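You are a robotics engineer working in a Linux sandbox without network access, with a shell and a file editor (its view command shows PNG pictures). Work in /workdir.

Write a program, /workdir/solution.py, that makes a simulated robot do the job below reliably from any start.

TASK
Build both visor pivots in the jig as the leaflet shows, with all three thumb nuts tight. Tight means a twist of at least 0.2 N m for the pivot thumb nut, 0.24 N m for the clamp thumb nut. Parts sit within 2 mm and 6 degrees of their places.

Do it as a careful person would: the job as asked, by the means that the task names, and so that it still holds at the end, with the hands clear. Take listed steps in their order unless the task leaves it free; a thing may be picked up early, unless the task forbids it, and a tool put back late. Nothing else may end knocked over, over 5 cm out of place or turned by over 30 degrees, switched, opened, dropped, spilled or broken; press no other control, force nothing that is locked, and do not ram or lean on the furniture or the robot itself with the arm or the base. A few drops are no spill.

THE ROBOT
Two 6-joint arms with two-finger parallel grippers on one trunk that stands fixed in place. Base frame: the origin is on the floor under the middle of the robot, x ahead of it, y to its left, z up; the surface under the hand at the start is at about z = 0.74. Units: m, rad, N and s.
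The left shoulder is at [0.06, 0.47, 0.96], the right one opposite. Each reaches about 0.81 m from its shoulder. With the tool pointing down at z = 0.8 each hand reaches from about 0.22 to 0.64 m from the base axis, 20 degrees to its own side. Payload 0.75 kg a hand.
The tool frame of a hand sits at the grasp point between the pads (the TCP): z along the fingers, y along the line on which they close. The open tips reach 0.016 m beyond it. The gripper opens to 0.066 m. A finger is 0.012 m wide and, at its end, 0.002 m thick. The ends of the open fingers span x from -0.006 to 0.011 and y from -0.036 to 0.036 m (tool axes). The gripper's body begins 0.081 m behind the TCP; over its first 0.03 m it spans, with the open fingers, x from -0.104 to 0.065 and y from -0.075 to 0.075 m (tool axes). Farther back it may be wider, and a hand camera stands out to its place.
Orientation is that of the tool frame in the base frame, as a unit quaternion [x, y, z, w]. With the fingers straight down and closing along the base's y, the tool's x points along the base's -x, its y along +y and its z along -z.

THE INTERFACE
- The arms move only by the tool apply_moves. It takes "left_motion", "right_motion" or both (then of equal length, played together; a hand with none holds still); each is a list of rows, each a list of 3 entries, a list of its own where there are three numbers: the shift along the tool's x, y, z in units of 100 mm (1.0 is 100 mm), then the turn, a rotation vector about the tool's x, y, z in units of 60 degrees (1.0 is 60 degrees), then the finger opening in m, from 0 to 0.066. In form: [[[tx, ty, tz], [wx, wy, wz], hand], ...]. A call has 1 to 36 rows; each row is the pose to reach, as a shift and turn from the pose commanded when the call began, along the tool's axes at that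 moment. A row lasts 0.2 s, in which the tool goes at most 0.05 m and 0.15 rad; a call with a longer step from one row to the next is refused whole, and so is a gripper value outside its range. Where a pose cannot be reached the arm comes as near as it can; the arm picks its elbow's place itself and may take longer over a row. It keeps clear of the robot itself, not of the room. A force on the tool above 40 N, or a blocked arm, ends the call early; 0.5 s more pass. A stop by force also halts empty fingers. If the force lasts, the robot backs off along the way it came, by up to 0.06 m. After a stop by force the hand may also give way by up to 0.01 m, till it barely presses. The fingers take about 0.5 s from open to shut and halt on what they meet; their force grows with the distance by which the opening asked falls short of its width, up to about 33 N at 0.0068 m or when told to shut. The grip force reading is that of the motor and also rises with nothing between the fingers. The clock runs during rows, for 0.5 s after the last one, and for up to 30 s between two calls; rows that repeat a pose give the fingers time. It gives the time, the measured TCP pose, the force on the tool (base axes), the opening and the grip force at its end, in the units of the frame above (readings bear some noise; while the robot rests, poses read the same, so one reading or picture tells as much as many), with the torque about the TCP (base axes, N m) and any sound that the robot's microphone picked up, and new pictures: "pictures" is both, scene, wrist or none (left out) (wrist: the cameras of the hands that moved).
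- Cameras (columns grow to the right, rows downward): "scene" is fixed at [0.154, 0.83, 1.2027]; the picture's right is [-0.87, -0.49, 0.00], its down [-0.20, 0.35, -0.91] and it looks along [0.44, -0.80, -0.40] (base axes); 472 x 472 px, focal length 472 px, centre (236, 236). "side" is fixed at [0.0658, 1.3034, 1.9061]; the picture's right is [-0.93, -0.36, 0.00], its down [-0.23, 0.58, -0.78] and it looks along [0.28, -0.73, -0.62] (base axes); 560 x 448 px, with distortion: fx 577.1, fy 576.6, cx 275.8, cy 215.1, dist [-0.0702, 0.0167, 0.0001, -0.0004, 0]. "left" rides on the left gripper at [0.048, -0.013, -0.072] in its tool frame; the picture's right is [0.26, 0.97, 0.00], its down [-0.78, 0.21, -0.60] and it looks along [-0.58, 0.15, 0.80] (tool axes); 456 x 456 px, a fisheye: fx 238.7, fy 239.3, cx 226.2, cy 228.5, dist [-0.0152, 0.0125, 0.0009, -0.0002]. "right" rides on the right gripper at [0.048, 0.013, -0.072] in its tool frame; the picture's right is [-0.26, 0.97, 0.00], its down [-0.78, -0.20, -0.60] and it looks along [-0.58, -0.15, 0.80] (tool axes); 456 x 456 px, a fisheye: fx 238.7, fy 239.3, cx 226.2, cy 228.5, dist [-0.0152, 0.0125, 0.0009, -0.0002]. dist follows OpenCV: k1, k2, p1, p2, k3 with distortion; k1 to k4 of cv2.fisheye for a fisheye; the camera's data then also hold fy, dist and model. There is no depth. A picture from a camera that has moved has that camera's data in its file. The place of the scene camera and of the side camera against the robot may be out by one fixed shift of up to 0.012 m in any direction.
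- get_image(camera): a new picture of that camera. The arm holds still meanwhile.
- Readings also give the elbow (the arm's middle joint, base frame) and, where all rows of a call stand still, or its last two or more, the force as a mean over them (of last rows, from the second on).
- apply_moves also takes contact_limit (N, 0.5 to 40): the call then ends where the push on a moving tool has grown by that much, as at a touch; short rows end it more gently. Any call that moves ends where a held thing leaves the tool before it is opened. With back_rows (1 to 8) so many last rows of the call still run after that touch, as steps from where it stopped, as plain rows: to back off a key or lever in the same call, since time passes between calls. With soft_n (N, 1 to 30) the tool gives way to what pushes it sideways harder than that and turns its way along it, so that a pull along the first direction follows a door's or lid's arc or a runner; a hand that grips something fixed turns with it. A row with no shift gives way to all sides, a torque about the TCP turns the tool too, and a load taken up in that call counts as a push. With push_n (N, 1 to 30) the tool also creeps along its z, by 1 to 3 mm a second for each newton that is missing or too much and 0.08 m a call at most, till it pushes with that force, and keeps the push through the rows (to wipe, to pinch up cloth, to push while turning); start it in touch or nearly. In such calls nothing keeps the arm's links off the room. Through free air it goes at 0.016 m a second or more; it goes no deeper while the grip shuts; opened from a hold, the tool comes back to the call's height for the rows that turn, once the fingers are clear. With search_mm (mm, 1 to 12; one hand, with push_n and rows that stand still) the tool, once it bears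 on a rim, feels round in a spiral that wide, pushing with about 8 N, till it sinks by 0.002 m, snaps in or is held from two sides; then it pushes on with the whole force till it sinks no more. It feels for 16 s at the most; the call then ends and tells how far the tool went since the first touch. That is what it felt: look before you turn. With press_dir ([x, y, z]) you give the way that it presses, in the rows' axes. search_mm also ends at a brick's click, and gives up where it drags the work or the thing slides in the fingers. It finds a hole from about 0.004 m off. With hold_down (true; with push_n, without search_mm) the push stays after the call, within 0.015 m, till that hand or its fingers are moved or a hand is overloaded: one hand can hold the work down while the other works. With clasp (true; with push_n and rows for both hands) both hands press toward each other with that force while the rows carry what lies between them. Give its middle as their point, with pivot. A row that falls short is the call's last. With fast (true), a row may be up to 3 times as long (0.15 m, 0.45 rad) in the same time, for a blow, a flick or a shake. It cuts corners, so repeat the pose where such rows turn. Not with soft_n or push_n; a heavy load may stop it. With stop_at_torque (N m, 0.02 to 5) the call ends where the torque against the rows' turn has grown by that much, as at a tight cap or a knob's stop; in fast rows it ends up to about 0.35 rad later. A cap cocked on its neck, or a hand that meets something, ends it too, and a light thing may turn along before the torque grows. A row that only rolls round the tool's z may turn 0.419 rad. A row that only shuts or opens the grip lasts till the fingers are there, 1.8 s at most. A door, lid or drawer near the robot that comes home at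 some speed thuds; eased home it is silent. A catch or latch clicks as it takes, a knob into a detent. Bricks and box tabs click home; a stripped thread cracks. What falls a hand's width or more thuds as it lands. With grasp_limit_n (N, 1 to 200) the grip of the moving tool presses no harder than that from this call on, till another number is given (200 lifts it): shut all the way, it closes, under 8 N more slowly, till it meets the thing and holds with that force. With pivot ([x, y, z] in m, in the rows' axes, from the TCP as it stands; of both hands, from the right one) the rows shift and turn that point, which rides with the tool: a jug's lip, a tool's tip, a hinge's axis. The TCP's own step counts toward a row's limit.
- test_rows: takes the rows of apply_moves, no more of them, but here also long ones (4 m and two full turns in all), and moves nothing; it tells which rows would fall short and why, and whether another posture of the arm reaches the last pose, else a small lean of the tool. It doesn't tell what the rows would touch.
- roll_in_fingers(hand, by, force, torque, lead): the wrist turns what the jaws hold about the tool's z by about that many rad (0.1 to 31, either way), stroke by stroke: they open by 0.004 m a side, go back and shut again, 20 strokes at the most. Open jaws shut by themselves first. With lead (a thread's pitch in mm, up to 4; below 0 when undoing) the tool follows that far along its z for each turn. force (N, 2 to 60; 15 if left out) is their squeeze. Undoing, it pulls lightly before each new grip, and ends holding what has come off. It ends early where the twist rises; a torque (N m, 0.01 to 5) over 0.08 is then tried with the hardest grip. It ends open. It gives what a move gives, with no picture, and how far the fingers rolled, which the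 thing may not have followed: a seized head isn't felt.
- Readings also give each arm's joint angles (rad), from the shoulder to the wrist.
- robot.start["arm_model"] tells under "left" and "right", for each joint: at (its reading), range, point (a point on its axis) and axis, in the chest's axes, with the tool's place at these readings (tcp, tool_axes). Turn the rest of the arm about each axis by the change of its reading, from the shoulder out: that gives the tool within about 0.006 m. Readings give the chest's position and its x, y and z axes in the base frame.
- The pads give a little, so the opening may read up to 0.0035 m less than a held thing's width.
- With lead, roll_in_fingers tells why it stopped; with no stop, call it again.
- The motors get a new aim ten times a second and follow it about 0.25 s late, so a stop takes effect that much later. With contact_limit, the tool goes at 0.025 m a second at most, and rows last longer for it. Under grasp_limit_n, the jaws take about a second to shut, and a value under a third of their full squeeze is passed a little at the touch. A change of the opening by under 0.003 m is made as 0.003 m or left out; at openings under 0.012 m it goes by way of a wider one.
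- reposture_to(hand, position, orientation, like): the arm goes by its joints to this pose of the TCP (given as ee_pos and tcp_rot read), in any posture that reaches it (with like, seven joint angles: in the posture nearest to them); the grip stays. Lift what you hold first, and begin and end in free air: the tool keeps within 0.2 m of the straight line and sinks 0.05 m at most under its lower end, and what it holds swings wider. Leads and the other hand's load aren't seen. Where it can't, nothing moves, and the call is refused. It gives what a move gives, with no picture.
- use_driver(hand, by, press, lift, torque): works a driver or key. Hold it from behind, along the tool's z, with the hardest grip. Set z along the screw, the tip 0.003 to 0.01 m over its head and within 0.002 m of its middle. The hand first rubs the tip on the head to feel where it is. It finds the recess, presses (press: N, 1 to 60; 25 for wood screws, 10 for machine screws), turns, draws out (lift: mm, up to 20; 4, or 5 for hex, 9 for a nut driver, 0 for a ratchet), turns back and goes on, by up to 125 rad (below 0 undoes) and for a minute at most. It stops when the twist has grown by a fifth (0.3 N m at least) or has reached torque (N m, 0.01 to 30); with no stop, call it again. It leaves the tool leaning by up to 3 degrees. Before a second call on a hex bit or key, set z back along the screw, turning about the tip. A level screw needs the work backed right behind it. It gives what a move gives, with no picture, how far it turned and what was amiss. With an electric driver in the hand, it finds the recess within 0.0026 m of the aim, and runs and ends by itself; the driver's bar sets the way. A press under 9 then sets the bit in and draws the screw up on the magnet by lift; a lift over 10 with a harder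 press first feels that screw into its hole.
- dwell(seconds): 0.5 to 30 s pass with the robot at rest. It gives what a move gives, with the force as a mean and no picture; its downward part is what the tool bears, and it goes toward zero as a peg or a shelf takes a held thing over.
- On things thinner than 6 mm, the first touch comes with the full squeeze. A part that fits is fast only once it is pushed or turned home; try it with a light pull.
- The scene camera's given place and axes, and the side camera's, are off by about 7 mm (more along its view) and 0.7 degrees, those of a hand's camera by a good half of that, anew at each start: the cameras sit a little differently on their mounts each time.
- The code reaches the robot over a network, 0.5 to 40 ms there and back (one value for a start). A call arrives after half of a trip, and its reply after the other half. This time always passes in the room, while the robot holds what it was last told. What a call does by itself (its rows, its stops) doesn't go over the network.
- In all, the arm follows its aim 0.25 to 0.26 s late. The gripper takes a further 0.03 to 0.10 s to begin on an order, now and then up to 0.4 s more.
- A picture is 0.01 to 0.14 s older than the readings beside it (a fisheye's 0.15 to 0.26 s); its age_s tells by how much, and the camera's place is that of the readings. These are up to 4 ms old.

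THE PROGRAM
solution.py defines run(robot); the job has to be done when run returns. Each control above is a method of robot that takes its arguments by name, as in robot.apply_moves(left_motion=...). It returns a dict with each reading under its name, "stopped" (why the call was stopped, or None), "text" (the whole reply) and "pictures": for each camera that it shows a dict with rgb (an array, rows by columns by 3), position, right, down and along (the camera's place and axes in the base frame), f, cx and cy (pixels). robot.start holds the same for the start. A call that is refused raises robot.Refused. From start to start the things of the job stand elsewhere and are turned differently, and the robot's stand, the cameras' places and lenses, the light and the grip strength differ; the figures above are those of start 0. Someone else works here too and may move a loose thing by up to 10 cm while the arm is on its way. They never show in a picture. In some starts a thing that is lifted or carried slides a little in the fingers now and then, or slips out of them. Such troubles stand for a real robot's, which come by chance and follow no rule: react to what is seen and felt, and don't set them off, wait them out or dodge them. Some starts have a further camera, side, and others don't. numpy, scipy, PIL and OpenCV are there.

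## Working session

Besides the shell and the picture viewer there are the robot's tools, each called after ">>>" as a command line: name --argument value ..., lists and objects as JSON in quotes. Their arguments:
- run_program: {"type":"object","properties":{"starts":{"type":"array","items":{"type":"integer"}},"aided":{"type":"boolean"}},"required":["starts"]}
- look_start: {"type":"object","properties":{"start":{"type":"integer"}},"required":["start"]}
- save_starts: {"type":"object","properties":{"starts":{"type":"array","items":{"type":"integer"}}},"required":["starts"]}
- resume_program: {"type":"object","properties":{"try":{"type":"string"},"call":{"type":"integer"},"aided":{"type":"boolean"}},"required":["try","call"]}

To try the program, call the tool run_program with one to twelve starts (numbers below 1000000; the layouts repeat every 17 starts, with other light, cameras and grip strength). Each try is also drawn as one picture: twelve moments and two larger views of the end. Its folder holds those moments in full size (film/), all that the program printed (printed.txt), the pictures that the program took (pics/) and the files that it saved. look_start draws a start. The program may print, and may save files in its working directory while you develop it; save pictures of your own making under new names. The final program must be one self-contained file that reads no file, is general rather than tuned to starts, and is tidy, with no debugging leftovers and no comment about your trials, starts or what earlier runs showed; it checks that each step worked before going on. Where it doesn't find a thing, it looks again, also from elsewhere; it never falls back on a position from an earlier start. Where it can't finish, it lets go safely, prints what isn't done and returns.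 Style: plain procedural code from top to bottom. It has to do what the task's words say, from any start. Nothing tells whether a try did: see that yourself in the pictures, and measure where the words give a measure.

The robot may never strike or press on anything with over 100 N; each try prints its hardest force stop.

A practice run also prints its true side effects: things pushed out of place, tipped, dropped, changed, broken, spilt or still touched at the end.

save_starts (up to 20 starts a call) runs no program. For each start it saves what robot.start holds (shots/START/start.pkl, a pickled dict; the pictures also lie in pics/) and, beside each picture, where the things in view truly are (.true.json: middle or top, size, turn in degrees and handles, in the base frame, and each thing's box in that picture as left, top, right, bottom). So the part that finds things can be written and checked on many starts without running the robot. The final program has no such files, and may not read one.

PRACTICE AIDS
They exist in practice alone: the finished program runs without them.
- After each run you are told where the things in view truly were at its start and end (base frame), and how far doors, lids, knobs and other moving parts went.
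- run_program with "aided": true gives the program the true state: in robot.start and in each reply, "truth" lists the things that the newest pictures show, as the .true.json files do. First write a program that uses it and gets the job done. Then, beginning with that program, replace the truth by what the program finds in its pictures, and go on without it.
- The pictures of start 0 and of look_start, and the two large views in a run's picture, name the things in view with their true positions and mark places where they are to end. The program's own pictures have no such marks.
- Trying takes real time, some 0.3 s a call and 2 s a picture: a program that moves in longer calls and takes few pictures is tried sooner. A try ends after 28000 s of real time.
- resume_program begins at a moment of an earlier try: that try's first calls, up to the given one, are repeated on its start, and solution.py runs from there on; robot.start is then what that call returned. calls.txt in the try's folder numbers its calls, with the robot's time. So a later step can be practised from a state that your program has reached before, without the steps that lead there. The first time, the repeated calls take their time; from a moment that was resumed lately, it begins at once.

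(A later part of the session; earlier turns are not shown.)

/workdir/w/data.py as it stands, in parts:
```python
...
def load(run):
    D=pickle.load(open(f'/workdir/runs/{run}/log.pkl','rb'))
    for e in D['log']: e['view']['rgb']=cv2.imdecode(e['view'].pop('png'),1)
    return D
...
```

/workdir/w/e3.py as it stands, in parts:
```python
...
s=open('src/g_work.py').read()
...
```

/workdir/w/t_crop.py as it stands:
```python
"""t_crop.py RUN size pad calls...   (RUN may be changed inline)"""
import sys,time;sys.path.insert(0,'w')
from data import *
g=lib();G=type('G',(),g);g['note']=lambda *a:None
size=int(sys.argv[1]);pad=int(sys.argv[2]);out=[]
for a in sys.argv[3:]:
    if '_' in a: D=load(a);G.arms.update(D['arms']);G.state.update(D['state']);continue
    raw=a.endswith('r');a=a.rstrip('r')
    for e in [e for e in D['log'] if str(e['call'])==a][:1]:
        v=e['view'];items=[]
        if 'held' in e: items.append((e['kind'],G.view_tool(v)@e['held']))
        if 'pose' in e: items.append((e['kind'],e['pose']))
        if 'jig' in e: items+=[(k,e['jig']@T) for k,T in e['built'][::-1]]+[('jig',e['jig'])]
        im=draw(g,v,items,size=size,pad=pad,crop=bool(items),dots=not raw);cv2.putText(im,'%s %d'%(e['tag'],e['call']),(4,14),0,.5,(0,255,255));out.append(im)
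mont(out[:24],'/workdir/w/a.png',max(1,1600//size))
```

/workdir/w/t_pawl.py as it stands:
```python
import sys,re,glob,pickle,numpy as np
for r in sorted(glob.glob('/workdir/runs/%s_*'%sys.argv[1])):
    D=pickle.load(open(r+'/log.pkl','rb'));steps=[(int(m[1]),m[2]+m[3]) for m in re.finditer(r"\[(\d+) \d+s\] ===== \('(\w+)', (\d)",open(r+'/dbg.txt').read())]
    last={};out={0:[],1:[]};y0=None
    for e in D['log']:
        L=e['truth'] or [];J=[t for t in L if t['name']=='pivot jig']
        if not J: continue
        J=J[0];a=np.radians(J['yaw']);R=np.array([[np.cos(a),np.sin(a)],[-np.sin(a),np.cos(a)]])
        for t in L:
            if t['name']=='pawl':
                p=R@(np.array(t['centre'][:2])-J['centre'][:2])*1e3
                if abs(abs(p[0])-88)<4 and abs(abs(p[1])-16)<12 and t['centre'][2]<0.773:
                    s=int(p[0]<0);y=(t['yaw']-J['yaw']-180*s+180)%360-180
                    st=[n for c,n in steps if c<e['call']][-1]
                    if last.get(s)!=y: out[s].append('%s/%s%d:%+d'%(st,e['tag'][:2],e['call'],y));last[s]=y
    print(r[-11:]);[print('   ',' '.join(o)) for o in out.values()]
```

>>> run_program --starts '[69,71,74,76,67,78,79,81,85,92,89,90]' --aided true

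```text
start 69: the program ran to its end; ended at 2681 s after 1419 calls; force stops 0; side effects: none; picture: runs/031_start69/film.png
truly, at the start (base frame, m): pivot jig middle [0.476, -0.048, 0.761], turned 134.0 degrees; back plate middle [0.371, 0.209, 0.766], turned 89.0 degrees; ratchet wheel middle [0.295, 0.154, 0.744], turned 95.0 degrees; pawl middle [0.455, 0.374, 0.752], turned -73.0 degrees; buffer middle [0.293, 0.338, 0.744], turned 39.0 degrees; release catch middle [0.496, 0.191, 0.756], turned 96.0 degrees; pivot cover middle [0.586, 0.359, 0.75], turned -83.0 degrees; back plate middle [0.354, -0.375, 0.766], turned 42.0 degrees; ratchet wheel middle [0.325, -0.274, 0.752], turned -3.0 degrees; pawl middle [0.441, -0.355, 0.752], turned -95.0 degrees; buffer middle [0.552, -0.422, 0.752], turned -33.0 degrees; release catch middle [0.304, -0.215, 0.748], turned -103.0 degrees; pivot cover middle [0.515, -0.304, 0.752], turned -93.0 degrees; pivot thumb nut middle [0.583, 0.125, 0.745], turned 44.0 degrees; pivot thumb nut middle [0.374, -0.289, 0.753], turned -162.0 degrees; clamp thumb nut middle [0.471, -0.426, 0.756], turned 46.0 degrees
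truly, at the end (base frame, m): pivot jig middle [0.401, -0.059, 0.761], turned 130.0 degrees; back plate middle [0.361, -0.012, 0.778], turned 129.0 degrees; ratchet wheel middle [0.366, -0.018, 0.772], turned 75.0 degrees; pawl middle [0.333, -0.001, 0.772], turned 134.0 degrees; release catch middle [0.347, 0.03, 0.775], turned 129.0 degrees; pivot cover middle [0.355, -0.004, 0.781], turned 130.0 degrees; back plate middle [0.441, -0.107, 0.778], turned -49.0 degrees; ratchet wheel middle [0.436, -0.101, 0.772], turned 97.0 degrees; pawl middle [0.47, -0.116, 0.772], turned -50.0 degrees; buffer middle [0.458, -0.123, 0.772], turned 20.0 degrees; release catch middle [0.456, -0.149, 0.775], turned -49.0 degrees; pivot cover middle [0.448, -0.114, 0.781], turned -50.0 degrees; pivot thumb nut middle [0.366, -0.018, 0.79], turned -6.0 degrees; pivot thumb nut middle [0.436, -0.101, 0.79], turned -168.0 degrees; clamp thumb nut middle [0.401, -0.059, 0.775], turned -14.0 degrees; cream parts board middle [0.437, -0.352, 0.744], turned -91.0 degrees
Mishap: the plate slipped out of the fingers
Mishap: the plate slipped out of the fingers
Both pivots are built and all three nuts are tight.

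start 71: the program ran to its end; ended at 3296 s after 1810 calls; force stops 0; side effects: none; picture: runs/031_start71/film.png
truly, at the start (base frame, m): pivot jig middle [0.546, -0.005, 0.761], turned 0.0 degrees; back plate middle [0.349, 0.329, 0.766], turned 98.0 degrees; ratchet wheel middle [0.428, 0.265, 0.752], turned 92.0 degrees; pawl middle [0.331, 0.456, 0.752], turned 121.0 degrees; buffer middle [0.465, 0.459, 0.752], turned 54.0 degrees; release catch middle [0.403, 0.465, 0.755], turned 32.0 degrees; pivot cover middle [0.539, 0.284, 0.752], turned 56.0 degrees; back plate middle [0.338, -0.173, 0.766], turned 142.0 degrees; ratchet wheel middle [0.495, -0.186, 0.752], turned -99.0 degrees; pawl middle [0.578, -0.287, 0.749], turned 66.0 degrees; buffer middle [0.419, -0.326, 0.752], turned -177.0 degrees; release catch middle [0.3, -0.378, 0.748], turned 123.0 degrees; pivot cover middle [0.489, -0.286, 0.752], turned 43.0 degrees; pivot thumb nut middle [0.435, 0.222, 0.753], turned -5.0 degrees; pivot thumb nut middle [0.383, -0.287, 0.753], turned 174.0 degrees; clamp thumb nut middle [0.485, -0.127, 0.753], turned -16.0 degrees
truly, at the end (base frame, m): pivot jig middle [0.403, 0.142, 0.761], turned -5.0 degrees; back plate middle [0.341, 0.148, 0.778], turned 174.0 degrees; ratchet wheel middle [0.349, 0.147, 0.772], turned 117.0 degrees; pawl middle [0.492, 0.149, 0.772], turned -4.0 degrees; buffer middle [0.317, 0.148, 0.772], turned 30.0 degrees; release catch middle [0.301, 0.168, 0.775], turned 174.0 degrees; pivot cover middle [0.332, 0.149, 0.781], turned 174.0 degrees; back plate middle [0.465, 0.136, 0.778], turned -6.0 degrees; ratchet wheel middle [0.457, 0.137, 0.772], turned 45.0 degrees; pawl middle [0.313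, 0.134, 0.772], turned 171.0 degrees; buffer middle [0.489, 0.136, 0.772], turned 165.0 degrees; release catch middle [0.505, 0.116, 0.775], turned -6.0 degrees; pivot cover middle [0.475, 0.135, 0.781], turned -6.0 degrees; pivot thumb nut middle [0.349, 0.147, 0.79], turned -45.0 degrees; pivot thumb nut middle [0.457, 0.137, 0.791], turned 153.0 degrees; clamp thumb nut middle [0.403, 0.142, 0.775], turned -20.0 degrees
Mishap: the buffer does not go onto its pin
Both pivots are built and all three nuts are tight.

start 74: the program ran to its end; ended at 1882 s after 999 calls; force stops 0; side effects: none; picture: runs/031_start74/film.png
truly, at the start (base frame, m): pivot jig middle [0.46, 0.05, 0.761], turned -90.0 degrees; back plate middle [0.418, 0.337, 0.766], turned 176.0 degrees; ratchet wheel middle [0.522, 0.462, 0.752], turned 76.0 degrees; pawl middle [0.311, 0.24, 0.749], turned -1.0 degrees; buffer middle [0.397, 0.45, 0.752], turned 11.0 degrees; release catch middle [0.567, 0.378, 0.755], turned -20.0 degrees; pivot cover middle [0.546, 0.255, 0.752], turned 76.0 degrees; back plate middle [0.365, -0.205, 0.766], turned -88.0 degrees; ratchet wheel middle [0.445, -0.18, 0.752], turned -90.0 degrees; pawl middle [0.446, -0.257, 0.752], turned -94.0 degrees; buffer middle [0.37, -0.116, 0.744], turned -137.0 degrees; release catch middle [0.391, -0.298, 0.756], turned -49.0 degrees; pivot cover middle [0.514, -0.173, 0.752], turned 79.0 degrees; pivot thumb nut middle [0.422, 0.216, 0.75], turned -42.0 degrees; pivot thumb nut middle [0.52, -0.295, 0.753], turned -90.0 degrees; clamp thumb nut middle [0.459, -0.322, 0.756], turned -33.0 degrees
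truly, at the end (base frame, m): pivot jig middle [0.413, 0.03, 0.761], turned -92.0 degrees; back plate middle [0.415, 0.092, 0.778], turned 87.0 degrees; ratchet wheel middle [0.415, 0.084, 0.772], turned -17.0 degrees; pawl middle [0.4, 0.119, 0.772], turned 85.0 degrees; buffer middle [0.414, 0.116, 0.772], turned 9.0 degrees; release catch middle [0.433, 0.133, 0.775], turned 89.0 degrees; pivot cover middle [0.416, 0.102, 0.781], turned 87.0 degrees; back plate middle [0.411, -0.033, 0.778], turned -92.0 degrees; ratchet wheel middle [0.411, -0.025, 0.772], turned -33.0 degrees; pawl middle [0.426, -0.059, 0.772], turned -94.0 degrees; buffer middle [0.412, -0.056, 0.772], turned 145.0 degrees; release catch middle [0.393, -0.074, 0.775], turned -91.0 degrees; pivot cover middle [0.41, -0.042, 0.781], turned -92.0 degrees; pivot thumb nut middle [0.415, 0.084, 0.79], turned -82.0 degrees; pivot thumb nut middle [0.411, -0.025, 0.79], turned -71.0 degrees; clamp thumb nut middle [0.413, 0.03, 0.775], turned -2.0 degrees
Both pivots are built and all three nuts are tight.

start 76: the program ran to its end; ended at 2030 s after 995 calls; force stops 2, the hardest at 40 N; side effects: none; picture: runs/031_start76/film.png
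truly, at the start (base frame, m): pivot jig middle [0.51, 0.0, 0.761], turned -90.0 degrees; back plate middle [0.382, 0.187, 0.766], turned 170.0 degrees; ratchet wheel middle [0.577, 0.286, 0.752], turned -143.0 degrees; pawl middle [0.35, 0.343, 0.748], turned -68.0 degrees; release catch middle [0.532, 0.383, 0.756], turned 87.0 degrees; pivot cover middle [0.625, 0.183, 0.75], turned 98.0 degrees; back plate middle [0.396, -0.219, 0.766], turned 83.0 degrees; ratchet wheel middle [0.497, -0.218, 0.752], turned -121.0 degrees; pawl middle [0.554, -0.29, 0.752], turned -21.0 degrees; buffer middle [0.454, -0.419, 0.752], turned 163.0 degrees; release catch middle [0.418, -0.361, 0.756], turned 49.0 degrees; pivot cover middle [0.577, -0.213, 0.752], turned 94.0 degrees; pivot thumb nut middle [0.472, 0.383, 0.753], turned 3.0 degrees; pivot thumb nut middle [0.551, -0.348, 0.753], turned -90.0 degrees; clamp thumb nut middle [0.622, -0.366, 0.748], turned -55.0 degrees; grey parts board middle [0.486, 0.274, 0.744], turned -90.0 degrees
truly, at the end (base frame, m): pivot jig middle [0.399, -0.018, 0.761], turned -91.0 degrees; back plate middle [0.399, 0.044, 0.778], turned 90.0 degrees; ratchet wheel middle [0.399, 0.036, 0.772], turned 139.0 degrees; pawl middle [0.384, 0.07, 0.772], turned 89.0 degrees; release catch middle [0.415, 0.086, 0.775], turned 91.0 degrees; pivot cover middle [0.427, 0.213, 0.752], turned 0.0 degrees; back plate middle [0.398, -0.08, 0.778], turned -91.0 degrees; ratchet wheel middle [0.398, -0.072, 0.772], turned -61.0 degrees; pawl middle [0.414, -0.106, 0.772], turned -92.0 degrees; buffer middle [0.4, -0.104, 0.772], turned 160.0 degrees; release catch middle [0.381, -0.122, 0.775], turned -93.0 degrees; pivot cover middle [0.398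, -0.09, 0.781], turned -90.0 degrees; pivot thumb nut middle [0.471, 0.375, 0.753], turned 3.0 degrees; pivot thumb nut middle [0.551, -0.348, 0.753], turned -90.0 degrees; clamp thumb nut middle [0.399, -0.018, 0.775], turned -52.0 degrees; cream parts board middle [0.471, -0.307, 0.744], turned -90.0 degrees
Mishap: the catch is not where it seemed to be
Mishap: the cover does not go onto its pin
Mishap: the cover does not go onto its pin
Mishap: the cover does not go onto its pin
Mishap: the cover does not go onto its pin
Not done: cover 1, nut 1, nut 2, the last check of the clamp nut

start 67: the program ran to its end; ended at 2425 s after 1331 calls; force stops 0; side effects: none; picture: runs/031_start67/film.png
truly, at the start (base frame, m): pivot jig middle [0.46, 0.05, 0.761], turned -90.0 degrees; back plate middle [0.34, 0.279, 0.766], turned -103.0 degrees; ratchet wheel middle [0.485, 0.471, 0.752], turned 36.0 degrees; pawl middle [0.42, 0.28, 0.752], turned -65.0 degrees; buffer middle [0.432, 0.216, 0.744], turned 36.0 degrees; release catch middle [0.343, 0.465, 0.756], turned -102.0 degrees; pivot cover middle [0.542, 0.315, 0.752], turned 60.0 degrees; back plate middle [0.333, -0.176, 0.766], turned 122.0 degrees; ratchet wheel middle [0.445, -0.18, 0.752], turned -90.0 degrees; pawl middle [0.365, -0.27, 0.752], turned -89.0 degrees; release catch middle [0.367, -0.33, 0.756], turned 0.0 degrees; pivot cover middle [0.571, -0.3, 0.751], turned -79.0 degrees; pivot thumb nut middle [0.462, 0.374, 0.753], turned 96.0 degrees; pivot thumb nut middle [0.401, -0.284, 0.753], turned 177.0 degrees; clamp thumb nut middle [0.32, -0.387, 0.752], turned -19.0 degrees; grey parts board middle [0.44, 0.355, 0.744], turned -90.0 degrees
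truly, at the end (base frame, m): pivot jig middle [0.403, 0.033, 0.761], turned -88.0 degrees; back plate middle [0.401, 0.095, 0.778], turned 92.0 degrees; ratchet wheel middle [0.401, 0.087, 0.772], turned -38.0 degrees; pawl middle [0.384, 0.12, 0.772], turned 90.0 degrees; buffer middle [0.398, 0.119, 0.772], turned 92.0 degrees; release catch middle [0.416, 0.137, 0.775], turned 92.0 degrees; pivot cover middle [0.4, 0.105, 0.781], turned 91.0 degrees; back plate middle [0.405, -0.029, 0.778], turned -89.0 degrees; ratchet wheel middle [0.405, -0.021, 0.772], turned -28.0 degrees; pawl middle [0.421, -0.055, 0.772], turned -90.0 degrees; release catch middle [0.39, -0.072, 0.775], turned -87.0 degrees; pivot cover middle [0.404, -0.04, 0.781], turned -89.0 degrees; pivot thumb nut middle [0.401, 0.087, 0.79], turned 47.0 degrees; pivot thumb nut middle [0.404, -0.021, 0.79], turned 151.0 degrees; clamp thumb nut middle [0.403, 0.033, 0.775], turned 116.0 degrees; grey parts board middle [0.44, 0.359, 0.744], turned -90.0 degrees
Mishap: the cover has tipped in the fingers
Both pivots are built and all three nuts are tight.

start 78: the program ran to its end; ended at 2214 s after 1136 calls; force stops 0; side effects: none; picture: runs/031_start78/film.png
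truly, at the start (base frame, m): pivot jig middle [0.42, 0.074, 0.761], turned 176.0 degrees; back plate middle [0.341, 0.511, 0.766], turned -54.0 degrees; ratchet wheel middle [0.589, 0.46, 0.744], turned 20.0 degrees; pawl middle [0.334, 0.324, 0.746], turned 167.0 degrees; buffer middle [0.357, 0.37, 0.752], turned 128.0 degrees; release catch middle [0.456, 0.582, 0.756], turned -132.0 degrees; pivot cover middle [0.479, 0.328, 0.75], turned -145.0 degrees; back plate middle [0.386, -0.082, 0.766], turned 84.0 degrees; ratchet wheel middle [0.449, -0.077, 0.752], turned -91.0 degrees; pawl middle [0.376, -0.195, 0.752], turned 101.0 degrees; buffer middle [0.543, -0.272, 0.752], turned 3.0 degrees; release catch middle [0.31, -0.292, 0.752], turned 47.0 degrees; pivot cover middle [0.557, -0.191, 0.752], turned -159.0 degrees; pivot thumb nut middle [0.57, 0.562, 0.745], turned -154.0 degrees; pivot thumb nut middle [0.312, -0.19, 0.751], turned 168.0 degrees; clamp thumb nut middle [0.557, -0.025, 0.753], turned -101.0 degrees
truly, at the end (base frame, m): pivot jig middle [0.394, 0.126, 0.761], turned 172.0 degrees; back plate middle [0.333, 0.135, 0.778], turned 172.0 degrees; ratchet wheel middle [0.341, 0.134, 0.772], turned 12.0 degrees; pawl middle [0.483, 0.13, 0.772], turned -8.0 degrees; release catch middle [0.293, 0.156, 0.775], turned 173.0 degrees; pivot cover middle [0.323, 0.136, 0.781], turned 173.0 degrees; back plate middle [0.456, 0.118, 0.778], turned -8.0 degrees; ratchet wheel middle [0.447, 0.119, 0.772], turned -174.0 degrees; pawl middle [0.305, 0.122, 0.772], turned 170.0 degrees; buffer middle [0.479, 0.117, 0.772], turned -36.0 degrees; release catch middle [0.495, 0.096, 0.775], turned -9.0 degrees; pivot cover middle [0.465, 0.117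, 0.781], turned -8.0 degrees; pivot thumb nut middle [0.341, 0.134, 0.79], turned 125.0 degrees; pivot thumb nut middle [0.448, 0.119, 0.79], turned -110.0 degrees; clamp thumb nut middle [0.394, 0.126, 0.775], turned 24.0 degrees; grey parts board middle [0.424, 0.459, 0.744], turned -90.0 degrees
Mishap: the plate is not where it seemed to be
Both pivots are built and all three nuts are tight.

start 79: the program ran to its end; ended at 3000 s after 1616 calls; force stops 0; side effects: none; picture: runs/031_start79/film.png
truly, at the start (base frame, m): pivot jig middle [0.513, 0.084, 0.761], turned -163.0 degrees; back plate middle [0.381, 0.355, 0.766], turned -106.0 degrees; ratchet wheel middle [0.611, 0.544, 0.752], turned -41.0 degrees; pawl middle [0.341, 0.504, 0.744], turned 92.0 degrees; buffer middle [0.528, 0.526, 0.752], turned 96.0 degrees; release catch middle [0.489, 0.401, 0.756], turned 30.0 degrees; pivot cover middle [0.596, 0.45, 0.752], turned 168.0 degrees; back plate middle [0.379, -0.083, 0.766], turned -126.0 degrees; ratchet wheel middle [0.474, -0.073, 0.752], turned -124.0 degrees; pawl middle [0.469, -0.168, 0.752], turned 166.0 degrees; buffer middle [0.538, -0.028, 0.744], turned -79.0 degrees; release catch middle [0.376, -0.222, 0.756], turned 115.0 degrees; pivot cover middle [0.562, -0.106, 0.752], turned -91.0 degrees; pivot thumb nut middle [0.522, 0.574, 0.753], turned 86.0 degrees; pivot thumb nut middle [0.563, -0.196, 0.753], turned -89.0 degrees; clamp thumb nut middle [0.528, -0.257, 0.756], turned -106.0 degrees
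truly, at the end (base frame, m): pivot jig middle [0.445, 0.181, 0.761], turned -173.0 degrees; back plate middle [0.507, 0.189, 0.778], turned 6.0 degrees; ratchet wheel middle [0.498, 0.188, 0.772], turned -37.0 degrees; pawl middle [0.53, 0.207, 0.772], turned 6.0 degrees; buffer middle [0.53, 0.193, 0.772], turned 11.0 degrees; release catch middle [0.34, 0.184, 0.775], turned -173.0 degrees; pivot cover middle [0.516, 0.189, 0.781], turned 7.0 degrees; back plate middle [0.383, 0.173, 0.778], turned -173.0 degrees; ratchet wheel middle [0.391, 0.174, 0.772], turned 94.0 degrees; pawl middle [0.36, 0.154, 0.772], turned -174.0 degrees; buffer middle [0.36, 0.168, 0.772], turned -160.0 degrees; release catch middle [0.55, 0.177, 0.775], turned 7.0 degrees; pivot cover middle [0.373, 0.172, 0.781], turned -173.0 degrees; pivot thumb nut middle [0.499, 0.188, 0.79], turned 4.0 degrees; pivot thumb nut middle [0.391, 0.174, 0.79], turned -74.0 degrees; clamp thumb nut middle [0.445, 0.181, 0.775], turned 26.0 degrees
Mishap: the nut is not where it seemed to be
Both pivots are built and all three nuts are tight.

start 81: the program ran to its end; ended at 1897 s after 914 calls; force stops 0; side effects: none; picture: runs/031_start81/film.png
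truly, at the start (base frame, m): pivot jig middle [0.425, 0.089, 0.761], turned 158.0 degrees; back plate middle [0.288, 0.293, 0.766], turned -107.0 degrees; ratchet wheel middle [0.277, 0.52, 0.752], turned -173.0 degrees; pawl middle [0.289, 0.448, 0.752], turned -177.0 degrees; buffer middle [0.517, 0.266, 0.744], turned 40.0 degrees; release catch middle [0.387, 0.434, 0.756], turned -9.0 degrees; pivot cover middle [0.524, 0.441, 0.751], turned -160.0 degrees; back plate middle [0.314, -0.169, 0.766], turned -94.0 degrees; ratchet wheel middle [0.396, -0.152, 0.752], turned -96.0 degrees; pawl middle [0.508, -0.151, 0.752], turned -156.0 degrees; buffer middle [0.319, -0.332, 0.752], turned 73.0 degrees; release catch middle [0.255, -0.342, 0.754], turned 83.0 degrees; pivot cover middle [0.466, -0.249, 0.752], turned 60.0 degrees; pivot thumb nut middle [0.307, 0.394, 0.753], turned -178.0 degrees; pivot thumb nut middle [0.289, -0.247, 0.753], turned -94.0 degrees; clamp thumb nut middle [0.386, -0.345, 0.756], turned 51.0 degrees
truly, at the end (base frame, m): pivot jig middle [0.386, 0.132, 0.761], turned 157.0 degrees; back plate middle [0.33, 0.156, 0.778], turned 157.0 degrees; ratchet wheel middle [0.277, 0.52, 0.752], turned -173.0 degrees; pawl middle [0.299, 0.151, 0.772], turned 155.0 degrees; buffer middle [0.307, 0.164, 0.772], turned -43.0 degrees; release catch middle [0.387, 0.434, 0.756], turned -9.0 degrees; pivot cover middle [0.523, 0.441, 0.751], turned -160.0 degrees; back plate middle [0.444, 0.108, 0.778], turned -24.0 degrees; ratchet wheel middle [0.396, -0.154, 0.752], turned -96.0 degrees; pawl middle [0.474, 0.112, 0.772], turned -26.0 degrees; buffer middle [0.242, -0.071, 0.744], turned 74.0 degrees; release catch middle [0.255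, -0.346, 0.754], turned 83.0 degrees; pivot cover middle [0.466, -0.251, 0.752], turned 60.0 degrees; pivot thumb nut middle [0.307, 0.394, 0.753], turned -178.0 degrees; pivot thumb nut middle [0.289, -0.249, 0.753], turned -94.0 degrees; clamp thumb nut middle [0.386, 0.132, 0.775], turned 70.0 degrees
Mishap: the plate cannot be taken
Mishap: the plate cannot be taken
Mishap: the right hand cannot look at [240. -72. 744.]
Mishap: the right hand cannot look at [239. -69. 748.]
Mishap: the right hand cannot look at [239. -69. 748.]
Mishap: the right hand cannot look at [239. -69. 748.]
Not done: buffer 2, catch 2, catch 1, wheel 1, wheel 2, cover 2, cover 1, nut 1, nut 2, the last check of the clamp nut

start 85: the program ran to its end; ended at 1718 s after 912 calls; force stops 0; side effects: none; picture: runs/031_start85/film.png
truly, at the start (base frame, m): pivot jig middle [0.505, -0.012, 0.761], turned -24.0 degrees; back plate middle [0.421, 0.226, 0.766], turned 151.0 degrees; ratchet wheel middle [0.538, 0.171, 0.749], turned 94.0 degrees; pawl middle [0.606, 0.204, 0.752], turned -171.0 degrees; buffer middle [0.353, 0.33, 0.744], turned -162.0 degrees; release catch middle [0.475, 0.406, 0.756], turned -106.0 degrees; pivot cover middle [0.591, 0.415, 0.752], turned 154.0 degrees; back plate middle [0.415, -0.255, 0.766], turned -88.0 degrees; ratchet wheel middle [0.508, -0.212, 0.752], turned 160.0 degrees; pawl middle [0.624, -0.327, 0.75], turned -1.0 degrees; buffer middle [0.428, -0.169, 0.744], turned 65.0 degrees; release catch middle [0.342, -0.415, 0.748], turned 85.0 degrees; pivot cover middle [0.601, -0.22, 0.752], turned -154.0 degrees; pivot thumb nut middle [0.574, 0.303, 0.753], turned 87.0 degrees; pivot thumb nut middle [0.541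, -0.316, 0.753], turned 155.0 degrees; clamp thumb nut middle [0.453, -0.396, 0.756], turned -89.0 degrees
truly, at the end (base frame, m): pivot jig middle [0.389, -0.024, 0.761], turned -58.0 degrees; back plate middle [0.356, 0.028, 0.778], turned 123.0 degrees; ratchet wheel middle [0.36, 0.021, 0.772], turned 36.0 degrees; pawl middle [0.328, 0.041, 0.772], turned 121.0 degrees; buffer middle [0.341, 0.047, 0.772], turned 82.0 degrees; release catch middle [0.346, 0.072, 0.775], turned 122.0 degrees; pivot cover middle [0.35, 0.036, 0.781], turned 122.0 degrees; back plate middle [0.422, -0.076, 0.778], turned -58.0 degrees; ratchet wheel middle [0.418, -0.069, 0.772], turned -103.0 degrees; pawl middle [0.45, -0.089, 0.772], turned -59.0 degrees; buffer middle [0.436, -0.095, 0.772], turned 24.0 degrees; release catch middle [0.431, -0.12, 0.775], turned -58.0 degrees; pivot cover middle [0.427, -0.085, 0.781], turned -58.0 degrees; pivot thumb nut middle [0.36, 0.022, 0.79], turned 2.0 degrees; pivot thumb nut middle [0.418, -0.069, 0.79], turned 98.0 degrees; clamp thumb nut middle [0.389, -0.024, 0.775], turned -83.0 degrees
Both pivots are built and all three nuts are tight.

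start 92: the program ran to its end; ended at 2488 s after 1321 calls; force stops 0; side effects: none; picture: runs/031_start92/film.png
truly, at the start (base frame, m): pivot jig middle [0.464, 0.109, 0.761], turned 149.0 degrees; back plate middle [0.44, 0.474, 0.766], turned -122.0 degrees; ratchet wheel middle [0.565, 0.457, 0.752], turned -79.0 degrees; pawl middle [0.293, 0.242, 0.744], turned 122.0 degrees; buffer middle [0.346, 0.482, 0.752], turned -116.0 degrees; release catch middle [0.585, 0.341, 0.754], turned 6.0 degrees; pivot cover middle [0.557, 0.288, 0.752], turned 178.0 degrees; back plate middle [0.316, -0.227, 0.766], turned -89.0 degrees; ratchet wheel middle [0.381, -0.251, 0.752], turned -1.0 degrees; pawl middle [0.392, -0.298, 0.752], turned 147.0 degrees; buffer middle [0.306, -0.342, 0.744], turned 126.0 degrees; release catch middle [0.434, -0.358, 0.756], turned 103.0 degrees; pivot cover middle [0.542, -0.213, 0.752], turned 145.0 degrees; pivot thumb nut middle [0.4, 0.387, 0.753], turned 78.0 degrees; pivot thumb nut middle [0.463, -0.178, 0.753], turned 92.0 degrees; clamp thumb nut middle [0.588, -0.335, 0.751], turned 34.0 degrees
truly, at the end (base frame, m): 
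Mishap: the buffer does not sit in its place
Mishap: the buffer cannot be taken
Mishap: the pawl does not lie square on its pin
Mishap: the pawl does not lie square on its pin
Not done: buffer 1, buffer 2, catch 2, catch 1, wheel 1, wheel 2, cover 2, cover 1, nut 1, nut 2, the last check of the clamp nut

start 89: the program ran to its end; ended at 2190 s after 1161 calls; force stops 3, the hardest at 40 N; side effects: none; picture: runs/031_start89/film.png
truly, at the start (base frame, m): pivot jig middle [0.507, 0.035, 0.761], turned -13.0 degrees; back plate middle [0.425, 0.263, 0.766], turned 90.0 degrees; ratchet wheel middle [0.505, 0.213, 0.752], turned 88.0 degrees; pawl middle [0.607, 0.313, 0.752], turned 130.0 degrees; buffer middle [0.417, 0.4, 0.752], turned 76.0 degrees; release catch middle [0.367, 0.364, 0.753], turned -126.0 degrees; pivot cover middle [0.616, 0.176, 0.751], turned 69.0 degrees; back plate middle [0.36, -0.275, 0.766], turned 113.0 degrees; ratchet wheel middle [0.499, -0.31, 0.752], turned 157.0 degrees; pawl middle [0.433, -0.212, 0.752], turned -5.0 degrees; buffer middle [0.408, -0.436, 0.744], turned 69.0 degrees; release catch middle [0.474, -0.411, 0.756], turned 175.0 degrees; pivot cover middle [0.565, -0.23, 0.752], turned -85.0 degrees; pivot thumb nut middle [0.543, 0.381, 0.753], turned -74.0 degrees; pivot thumb nut middle [0.446, -0.31, 0.753], turned -172.0 degrees; clamp thumb nut middle [0.55, -0.39, 0.756], turned -87.0 degrees
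truly, at the end (base frame, m): pivot jig middle [0.375, -0.043, 0.761], turned -76.0 degrees; back plate middle [0.36, 0.018, 0.778], turned 103.0 degrees; ratchet wheel middle [0.362, 0.01, 0.772], turned 24.0 degrees; pawl middle [0.339, 0.039, 0.772], turned 103.0 degrees; buffer middle [0.353, 0.04, 0.772], turned 107.0 degrees; release catch middle [0.367, 0.062, 0.775], turned 103.0 degrees; pivot cover middle [0.359, 0.027, 0.781], turned 103.0 degrees; back plate middle [0.39, -0.103, 0.778], turned -76.0 degrees; ratchet wheel middle [0.388, -0.096, 0.772], turned -114.0 degrees; pawl middle [0.412, -0.125, 0.772], turned -77.0 degrees; release catch middle [0.384, -0.148, 0.775], turned -76.0 degrees; pivot cover middle [0.392, -0.113, 0.781], turned -76.0 degrees; pivot thumb nut middle [0.362, 0.01, 0.79], turned -155.0 degrees; pivot thumb nut middle [0.388, -0.095, 0.79], turned -144.0 degrees; clamp thumb nut middle [0.375, -0.043, 0.775], turned 137.0 degrees; grey parts board middle [0.501, 0.31, 0.744], turned -92.0 degrees
Mishap: the cover does not go onto its pin
Both pivots are built and all three nuts are tight.

start 90: the program ran to its end; ended at 3270 s after 1765 calls; force stops 2, the hardest at 40 N; side effects: none; picture: runs/031_start90/film.png
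truly, at the start (base frame, m): pivot jig middle [0.531, -0.032, 0.761], turned -84.0 degrees; back plate middle [0.325, 0.203, 0.766], turned -144.0 degrees; ratchet wheel middle [0.494, 0.369, 0.752], turned 128.0 degrees; pawl middle [0.421, 0.235, 0.752], turned 109.0 degrees; buffer middle [0.322, 0.328, 0.752], turned 171.0 degrees; release catch middle [0.498, 0.285, 0.756], turned 74.0 degrees; pivot cover middle [0.549, 0.168, 0.752], turned -139.0 degrees; back plate middle [0.365, -0.305, 0.766], turned -88.0 degrees; ratchet wheel middle [0.445, -0.28, 0.752], turned -90.0 degrees; pawl middle [0.561, -0.392, 0.752], turned -54.0 degrees; buffer middle [0.3, -0.391, 0.744], turned -99.0 degrees; release catch middle [0.389, -0.484, 0.753], turned -19.0 degrees; pivot cover middle [0.52, -0.305, 0.752], turned -92.0 degrees; pivot thumb nut middle [0.353, 0.388, 0.745], turned -111.0 degrees; pivot thumb nut middle [0.382, -0.394, 0.753], turned 99.0 degrees; clamp thumb nut middle [0.304, -0.295, 0.753], turned 9.0 degrees
truly, at the end (base frame, m): pivot jig middle [0.398, -0.034, 0.761], turned -84.0 degrees; back plate middle [0.391, 0.028, 0.778], turned 95.0 degrees; ratchet wheel middle [0.392, 0.02, 0.772], turned -108.0 degrees; pawl middle [0.373, 0.052, 0.772], turned 97.0 degrees; buffer middle [0.387, 0.052, 0.772], turned -139.0 degrees; release catch middle [0.403, 0.071, 0.775], turned 96.0 degrees; pivot cover middle [0.39, 0.038, 0.781], turned 96.0 degrees; back plate middle [0.405, -0.095, 0.778], turned -85.0 degrees; ratchet wheel middle [0.404, -0.087, 0.772], turned -25.0 degrees; pawl middle [0.423, -0.119, 0.772], turned -84.0 degrees; buffer middle [0.409, -0.119, 0.772], turned -107.0 degrees; release catch middle [0.393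, -0.138, 0.775], turned -85.0 degrees; pivot cover middle [0.405, -0.105, 0.781], turned -84.0 degrees; pivot thumb nut middle [0.392, 0.02, 0.79], turned -134.0 degrees; pivot thumb nut middle [0.404, -0.087, 0.79], turned 126.0 degrees; clamp thumb nut middle [0.398, -0.034, 0.775], turned 77.0 degrees
Mishap: the jig is not where it should be
Mishap: the cover does not go onto its pin
Both pivots are built and all three nuts are tight.
```

```bash
cd /workdir; export OMP_NUM_THREADS=1 OPENBLAS_NUM_THREADS=1; python - <<'E'
import re,glob
for r in sorted(glob.glob('runs/031*')):
    o=[];on=False;tw=[];y=None
    for l in open(r+'/dbg.txt'):
        if '=====' in l:
            on="'clamp'" in l or 'check' in l
            if 'check' in l: o.append('CHECK')
        if not on: continue
        if 'twist' in l and '>' not in l: tw.append(float(l.split()[4]));continue
        m=re.search(r'TRUE clamp 0 \[(.*)\]',l)
        if m:
            v=m[1].split()
            if tw: o.append('%s(%d:%.2f)%d'%('%d'%y if y is not None else '',len(tw),max(tw),float(v[5])));tw=[]
            y=float(v[5])
        if 'WATCH' in l: o.append('W%s'%l.split()[3])
        if 'MISHAP' in l: o.append('MISHAP')
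        if 'nudge' in l: o.append('n'+l.split()[3])
    print(r[-7:],' '.join(o))
E
grep -h nudge runs/031*/dbg.txt | awk '{print $4}' | sort -n | tr '\n' ' '; python w/t_pawl.py 031 | sed 's/[a-z]*[01]\/[a-z]*[0-9]*://g' | cut -c1-200
```

```text
start67 n1.1 W2.22 -40(12:0.47)-61 W1.26 164(10:0.44)152 W-0.04 44(11:0.46)27 CHECK 27(6:0.49)24
start69 n1.3 W3.43 -59(11:0.46)-76 W2.22 132(15:0.45)111 W1.39 -13(11:0.44)-29 W0.04 -141(1:0.46)-141 CHECK -141(2:0.49)-144
start71 n1.2 W1.44 -134(7:0.44)-147 W1.83 118(5:0.45)118 W5.69 7(13:0.46)-9 -131(16:0.42)-153 W3.59 -153(8:0.58)-152 W1.44 104(5:0.43)94 -6(14:0.51)-26 CHECK -26(8:0.42)-15
start74 n0.5 W1.75 44(14:0.42)31 W0.25 -85(2:0.52)-88 CHECK -88(4:0.52)-90
start76 n1.0 W-0.12 -134(5:0.54)-145
start78 n1.0 W3.05 -2(13:0.46)-12 W-0.04 -146(4:0.50)-147 CHECK -147(3:0.49)-148
start79 n1.1 -102(16:0.38)-123 W5.78 -123(8:0.44)-121 105(16:0.38)83 W7.35 83(10:0.43)87 -36(16:0.38)-61 W6.12 -61(9:0.45)-61 175(16:0.33)147 W6.21 147(11:0.42)146 W0.05 20(1:0.44)20 CHECK 20(7:0.47)19
start81 n1.1 -136(16:0.41)-155 W3.05 -155(2:0.52)-152 W3.68 60(9:0.45)49 W-0.07 -74(8:0.42)-87
start85 n1.1 W0.06 155(2:0.57)155 CHECK 155(2:0.42)155
start89 n0.8 -147(16:0.37)-180 W4.13 -180(6:0.49)177 W-0.02 40(4:0.44)33 CHECK 33(2:0.45)33
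start90 n1.0 W5.81 11(9:0.45)-2 W1.89 -131(14:0.42)-148 80(16:0.38)56 W4.68 56(8:0.49)57 -69(16:0.40)-94 W3.23 -94(6:0.43)-91 W2.12 128(4:0.49)123 -17(1:0.44)-18 CHECK -18(1:0.57)-19
start92 n1.1 W5.85 180(12:0.47)161 69(16:0.38)51 W6.43 51(8:0.43)56 W3.32 -78(15:0.48)-88 108(16:0.41)91 W2.38 91(4:0.43)92 W0.05 -25(1:0.43)-26
0.1 0.2 0.2 0.3 0.3 0.3 0.4 0.5 0.5 0.6 0.6 0.6 0.6 0.7 0.7 0.7 0.8 0.8 1.0 1.0 1.0 1.1 1.1 1.1 1.1 1.1 1.2 1.3 1.3 1.8 031_start67
    -1 -2 +2 +0 -1 +0 -2 -1 -2
    -2 -1 -2
031_start69
    -2 -1 +1 +2 +4
    -1 +6 +0
031_start71
    +2 -2 -1 +0 +1 +3 +5 +6 +7 +3 +0 +1 +2 +3 -4 -3 -2 -1
    -1 -2 -1 +2 -3 -4
031_start74
    -2
    -3 -1 +4 +5 -4 -3
031_start76
    -2 -1
    -1 -2 -3 -2 -3 +3 +1 +0 -2 -1 +0 -1 +0
031_start78
    -2
    -2 -3 -2 -1 +0
031_start79
    -2 +5 -1
    -2 -1
031_start81
    -2
    -3
031_start85
    -3 -2 -1 -2 -1
    -1 -2 -1
031_start89
    -2 -1
    -3 -2 -1
031_start90
    -2 -1 +0 -4 -3 -1 +0
    -3 -2 -1 +0 +1
031_start92
    -2 -6
    -2 +2 +5 +7 +9 +11 +12 +13 +14 +15
```

```bash
cd /workdir && grep -n "MISHAP\|===== ('cover" runs/031_start76/dbg.txt; python w/dbg.py 031_start76 $(grep -m1 "===== ('cover', 0" runs/031_start76/dbg.txt | sed 's/\[\([0-9]*\) .*/\1/') 9999 'found|next|again|arrive|poise|sunk|board' | cut -c1-170 | head -90
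```

```text
363:[466 953s] MISHAP the catch is not where it seemed to be
501:[614 1236s] ===== ('cover', 1)
530:[645 1296s] ===== ('cover', 0)
618:[743 1498s] MISHAP the cover does not go onto its pin
634:[770 1553s] ===== ('cover', 0)
708:[837 1697s] MISHAP the cover does not go onto its pin
724:[863 1751s] ===== ('cover', 0)
782:[916 1863s] MISHAP the cover does not go onto its pin
798:[942 1917s] ===== ('cover', 0)
849:[989 2017s] MISHAP the cover does not go onto its pin
645 placed cover [0 -0.1 0 -5 -3.9 2.1] 0.83 {w .69}
645 TRUE cover 1 [0 -0.1 0 0 0 1] 0
645 1296s ===== ('cover', 0)
647 placed pawl [-0.1 0.2 4.9 -3.7 -5 30.3] 0.76 {w[-2.2 0.8 -0.8 | 17 2 -2] .6}
647 TRUE pawl 0 [0 0.5 0 0 0 1.7] 0
657 placed pawl [-0.1 0 1.1 1.5 -1.1 -14.4] 0.76 {w[1 0.1 1.7 | -4 -2 2] .62}
657 TRUE pawl 0 [0 1.1 0 0 0 -0.3] 0
660 1327s examine cover [629.2 165 745.2 97.2 10.1] [744.4 10.1] False 0.68
660 1327s lay aside left cover grip [53.3 0.7 13.4 1.1 37.6] to [551.3 272 763.6 91.1 37.6]
665 take left cover [-1 0.1 0 0 -0.1 -4.7] 0.45
673 1360s examine cover [629.3 165.2 745.2 97.3 10.1] [744.4 10.1] False 0.7
673 1360s lay aside left cover grip [53.3 0.7 13.4 1.1 37.6] to [551.3 272 763.6 91.1 37.6]
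678 take left cover [-1.6 0.1 0.1 0 0.1 0.9] 0.46
690 1396s examine cover [552.2 217.2 748 91.4 0] [746.8 0.4] True 0.8 {i[1.5 -0.4 1.4 | 5 21 19] .65}
693 take left cover [0.1 -0.8 0.1 -0.1 -0.1 0.9] 0.6
701 hover [1 2.2 26.8 8.4 -6.7 -7.4] {i .76} {i .8} {w .63}
706 p19.0 aim[0 0] miss[1.8 0.3 -5.3] tilt[12 -9] Fz1.3 {i .8} {w .6}
714 p6.0 aim[0 0] miss[0.9 -0.1 -0.4] tilt[1 -7] Fz6.7 {i .79} {w .58}
721 p6.0 aim[0 0.4] miss[0.6 -0.1 -0.1] tilt[-5 -17] Fz5.8 {i .75} {w .56}
730 p6.0 aim[0 0.8] miss[-0.1 0.2 -2] tilt[-4 -34] Fz6.4 {i[0.2 -0.1 0.1 | -1 -33 2] .76} {w .6} {i .76} {w .6}
733 p6.0 aim[0 1] miss[-0.5 0.5 0] tilt[-9 -8] Fz5.1 {i .73} {w .59}
737 p6.0 aim[0 -1.2] miss[0.1 -2.4 -0.2] tilt[-1 -35] Fz7.9 {i[0.2 0 0 | 2 -42 3] .75} {w .59}
743 p6.0 aim[0 -1] miss[1.2 -0.1 -1.8] tilt[2 -46] Fz5.8 {i[0.3 0 0.1 | -2 -46 2] .75} {w[-1.1 -0.7 -0.4 | -3 1 -4] .53}
743 1498s MISHAP the cover does not go onto its pin
770 jig at [405 -17.5 740 89.1 0]
770 1553s ===== ('cover', 0) {w[-0.5 3.1 -0.8 | -10 -0 2] .66}
773 placed cover [0.1 -0.2 -1.1 3.5 10.1 1.1] 0.25 {w[-1.7 0.4 -0.2 | 5 -4 -1] .61}
774 placed pawl [-0.2 -0.3 1.1 -2.3 -2.7 -6] 0.76 {w[0.9 1.2 0 | 1 3 -1] .59}
774 TRUE pawl 0 [0 0.1 0 0 0 -0.3] 0
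777 1585s examine cover [411.5 213.6 748 0.6 0] [747.4 0.4] True 0.78
780 take left cover [0.5 -0.5 0 0 -0.8 -1] 0.69
786 hover [-1.1 1.1 29.3 -8 3.1 -1.8] {i .71} {i .78} {w .65}
793 p19.0 aim[0 0] miss[-1.2 -1.2 0.6] tilt[-2 4] Fz8.2 {i .75} {w .58}
800 p19.0 aim[0 0] miss[1.2 0.5 -4.4] tilt[3 -0] Fz2.1 {i .78} {w .61}
808 p6.0 aim[0 0] miss[0.2 -0.7 -2.4] tilt[-8 -23] Fz6.3 {i .73} {w .58}
814 p6.0 aim[0 0.2] miss[-0.4 -0.1 -2] tilt[6 -30] Fz8.4 {i .74} {w .62} {i .74} {w .59}
820 p6.0 aim[0 0.6] miss[0.1 -0.3 -2.4] tilt[-4 -19] Fz7.6 {i .73} {w .63} {i .73} {w .63}
828 p6.0 aim[0 0.8] miss[0.2 0 -2] tilt[2 -34] Fz9.1 {i .71} {w .65} {i[0.1 0 0.1 | -1 -29 0] .73} {w .64}
834 p6.0 aim[0 1] miss[0.4 -0.4 -2.6] tilt[-0 -17] Fz7.1 {i .74} {w .66} {i .73} {w .66}
837 p6.0 aim[0 1] miss[-0.2 0.6 0.6] tilt[-1 -7] Fz5.4 {i .74} {w .65}
837 1697s MISHAP the cover does not go onto its pin
863 jig at [402.5 -20 740 89.8 0]
863 1751s ===== ('cover', 0) {w[2.5 1 -1 | -9 0 -4] .63}
865 placed cover [0.1 -0.1 1.7 2.7 5.4 -0.1] 0.2 {w[-2.3 0 0.3 | 4 -0 -1] .59}
866 placed pawl [-0.2 -0.2 0.8 -3.7 -6.8 13.7] 0.79 {w[1.2 1.4 -1.3 | 6 0 -4] .59}
866 TRUE pawl 0 [0 0.3 0 0 0 0.7] 0
869 1783s examine cover [411.2 215.8 748 -0.1 0] [746.5 0.3] True 0.77
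872 take left cover [0.8 -1.1 0 0 -0.6 2.8] 0.68
879 hover [1 1.9 27.3 -0.7 3 5] {i .72} {i .77} {w .67}
883 p19.0 aim[0 0] miss[0.7 0.2 -3.9] tilt[8 -5] Fz2.6 {i .79} {w .6}
890 p6.0 aim[0 0] miss[0.5 -0.4 -2.9] tilt[-9 -9] Fz7.4 {i .75} {w .58} {i .75} {w .59}
896 p6.0 aim[0 0.4] miss[0.3 -0.3 -1.8] tilt[-2 -38] Fz5 {i .74} {w .58} {i .7} {w .58}
901 p6.0 aim[0 0.6] miss[0.8 0.9 0.6] tilt[-2 -23] Fz3.7 {i .68} {w .63}
907 p6.0 aim[0 0.4] miss[0.4 -0.3 -2.2] tilt[2 -29] Fz7.8 {i .72} {w .64} {i .73} {w .61}
912 p6.0 aim[0 0.8] miss[0.5 -0.4 -2.8] tilt[-2 -8] Fz6.8 {i .75} {w .64}
916 p6.0 aim[0 -1.8] miss[0.1 -2 0.9] tilt[4 -51] Fz4.1 {i[0 0.1 -0.1 | -1 -48 1] .74} {w .65}
916 1863s MISHAP the cover does not go onto its pin
942 jig at [405 -20 740 89.5 0]
942 1917s ===== ('cover', 0) {w[2.7 3.2 -0.7 | -9 -1 -4] .63}
945 placed cover [-0.1 0 3.3 -0.6 -3.8 4.3] 0.23 {w[-1.9 0.4 -0.6 | 6 0 3] .61}
946 placed pawl [-0.2 -0.2 0.9 -5.9 -5 5.7] 0.72 {w .59}
946 TRUE pawl 0 [0 0.3 0 0 0 0.7] 0
949 1948s examine cover [411.5 213 748 -0.4 0] [747.5 0.3] True 0.79
952 take left cover [0.9 -0.6 0 0.1 -0.7 -2.7] 0.67
958 hover [-0.6 1.2 30.2 -8.5 5.7 2.8] {i .7} {i .79} {w .67}
962 p19.0 aim[0 0] miss[0.5 0.3 -3.6] tilt[3 -11] Fz0.2 {i .79} {w .61}
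969 p6.0 aim[0 0] miss[0.5 0.3 -3] tilt[-13 -4] Fz5.9 {i .74} {w .58} {i .7} {w .6}
973 p6.0 aim[0 -0.4] miss[0.6 -0.7 -3.1] tilt[1 -5] Fz6.7 {i .7} {w .6}
977 p6.0 aim[0 0.4] miss[0.5 -0.7 -3] tilt[1 -7] Fz5.8 {i .72} {w .57}
981 p6.0 aim[0 0.6] miss[0.2 -0.2 -2.7] tilt[5 -15] Fz6.8 {i .72} {w .58}
985 p6.0 aim[0 1] miss[0.3 -0.1 -0] tilt[1 -58] Fz3.8 {i[0.1 0 -0.1 | 4 -52 -4] .76} {w .61}
989 p6.0 aim[0 1.2] miss[0.3 -0.3 -1.5] tilt[0 -52] Fz5.7 {i[0 -0.1 0.1 | 1 -49 -2] .78} {w .65}
989 2017s MISHAP the cover does not go onto its pin
```

```bash
cd /workdir && export OMP_NUM_THREADS=1 OPENBLAS_NUM_THREADS=1; grep "TRUE buffer\|placed buffer\|TRUE wheel\|TRUE catch\|TRUE plate" runs/031_start76/dbg.txt | cut -c1-130; python - <<'E'
import pickle,numpy as np
D=pickle.load(open('runs/031_start76/log.pkl','rb'))
for e in D['log']:
    if e['call'] in (714,721,808,814,820,890,969,973,977,981,985):
        L=e['truth'] or []
        print(e['call'],[(t['name'][:9],[round(x*1e3) for x in t['centre']],[round(x*1e3) for x in t['foot_top_z']],t['yaw'],t['tilt']) for t in L if t['centre'][1]>0 and t['centre'][1]<0.12 and t['name'] in('pivot cover','buffer','back plate')])
E
python w/t_crop.py 400 60 031_start76 946 969 977 985
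```

```text
[128 317s] TRUE plate 0 [-0.   1.1  0.   0.   0.  -0. ] 0
[152 364s] TRUE plate 1 [ 0.  -0.1  0.   0.   0.   1. ] 0
[407 840s]    placed buffer [ -0.1   0.4   2.8 -11.4  -1.1  -0. ] 0.8
[407 840s] TRUE buffer 0 [ -0.    1.5   0.   -0.   -0.  -96. ] 0
[437 895s]    placed buffer [-0.2 -0.2  1.6  6.9 -7.1 -0. ] 0.82
[437 895s] TRUE buffer 1 [  -0.     0.5    0.    -0.    -0.  -107. ] 0
[461 936s] TRUE catch 1 [ 0.3 -0.2  0.   0.   0.   0. ] 0
[539 1106s] TRUE catch 0 [0.3 1.5 0.  0.  0.  1. ] 0
[583 1179s] TRUE wheel 0 [-0.   0.9  0.   0.   0.  51. ] 0
[614 1236s] TRUE wheel 1 [ 0.  -0.1  0.   0.   0.  30. ] 0
714 [('back plat', [399, 44, 777], [759, 796], 89.0, 0), ('buffer', [396, 61, 774], [767, 782], -20.0, 66), ('pivot cov', [399, 54, 785], [781, 790], 89.0, 1)]
721 [('back plat', [400, 44, 777], [759, 796], 89.0, 0), ('buffer', [395, 61, 774], [767, 781], -20.0, 70), ('pivot cov', [400, 54, 785], [780, 790], 90.0, 1)]
808 [('back plat', [400, 44, 777], [759, 796], 89.0, 0), ('buffer', [396, 60, 773], [767, 780], -18.0, 91), ('pivot cov', [400, 54, 783], [778, 788], 89.0, 1)]
814 [('back plat', [400, 44, 777], [759, 796], 89.0, 0), ('buffer', [396, 60, 773], [767, 779], -18.0, 90), ('pivot cov', [400, 54, 783], [777, 789], 90.0, 2)]
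820 [('back plat', [400, 44, 777], [759, 796], 89.0, 0), ('buffer', [395, 60, 773], [767, 779], -18.0, 91), ('pivot cov', [400, 54, 783], [778, 788], 90.0, 1)]
890 [('back plat', [400, 44, 777], [759, 796], 89.0, 0), ('buffer', [396, 60, 773], [767, 779], -17.0, 90), ('pivot cov', [399, 54, 783], [779, 787], 89.0, 0)]
969 [('back plat', [400, 44, 777], [759, 796], 89.0, 0), ('buffer', [395, 60, 773], [767, 779], -16.0, 90), ('pivot cov', [399, 54, 783], [779, 787], 89.0, 0)]
973 [('back plat', [400, 44, 777], [759, 796], 89.0, 0), ('buffer', [395, 60, 773], [767, 779], -16.0, 90), ('pivot cov', [400, 54, 783], [779, 788], 89.0, 1)]
977 [('back plat', [400, 44, 777], [759, 796], 89.0, 0), ('buffer', [395, 60, 773], [767, 779], -16.0, 90), ('pivot cov', [400, 54, 783], [778, 788], 90.0, 1)]
981 [('back plat', [400, 44, 778], [759, 796], 89.0, 0), ('buffer', [395, 60, 773], [767, 779], -16.0, 90), ('pivot cov', [400, 54, 783], [778, 788], 90.0, 1)]
985 [('back plat', [400, 44, 778], [759, 796], 89.0, 0), ('buffer', [395, 60, 773], [767, 779], -16.0, 90), ('pivot cov', [400, 54, 784], [778, 791], 91.0, 3)]
```

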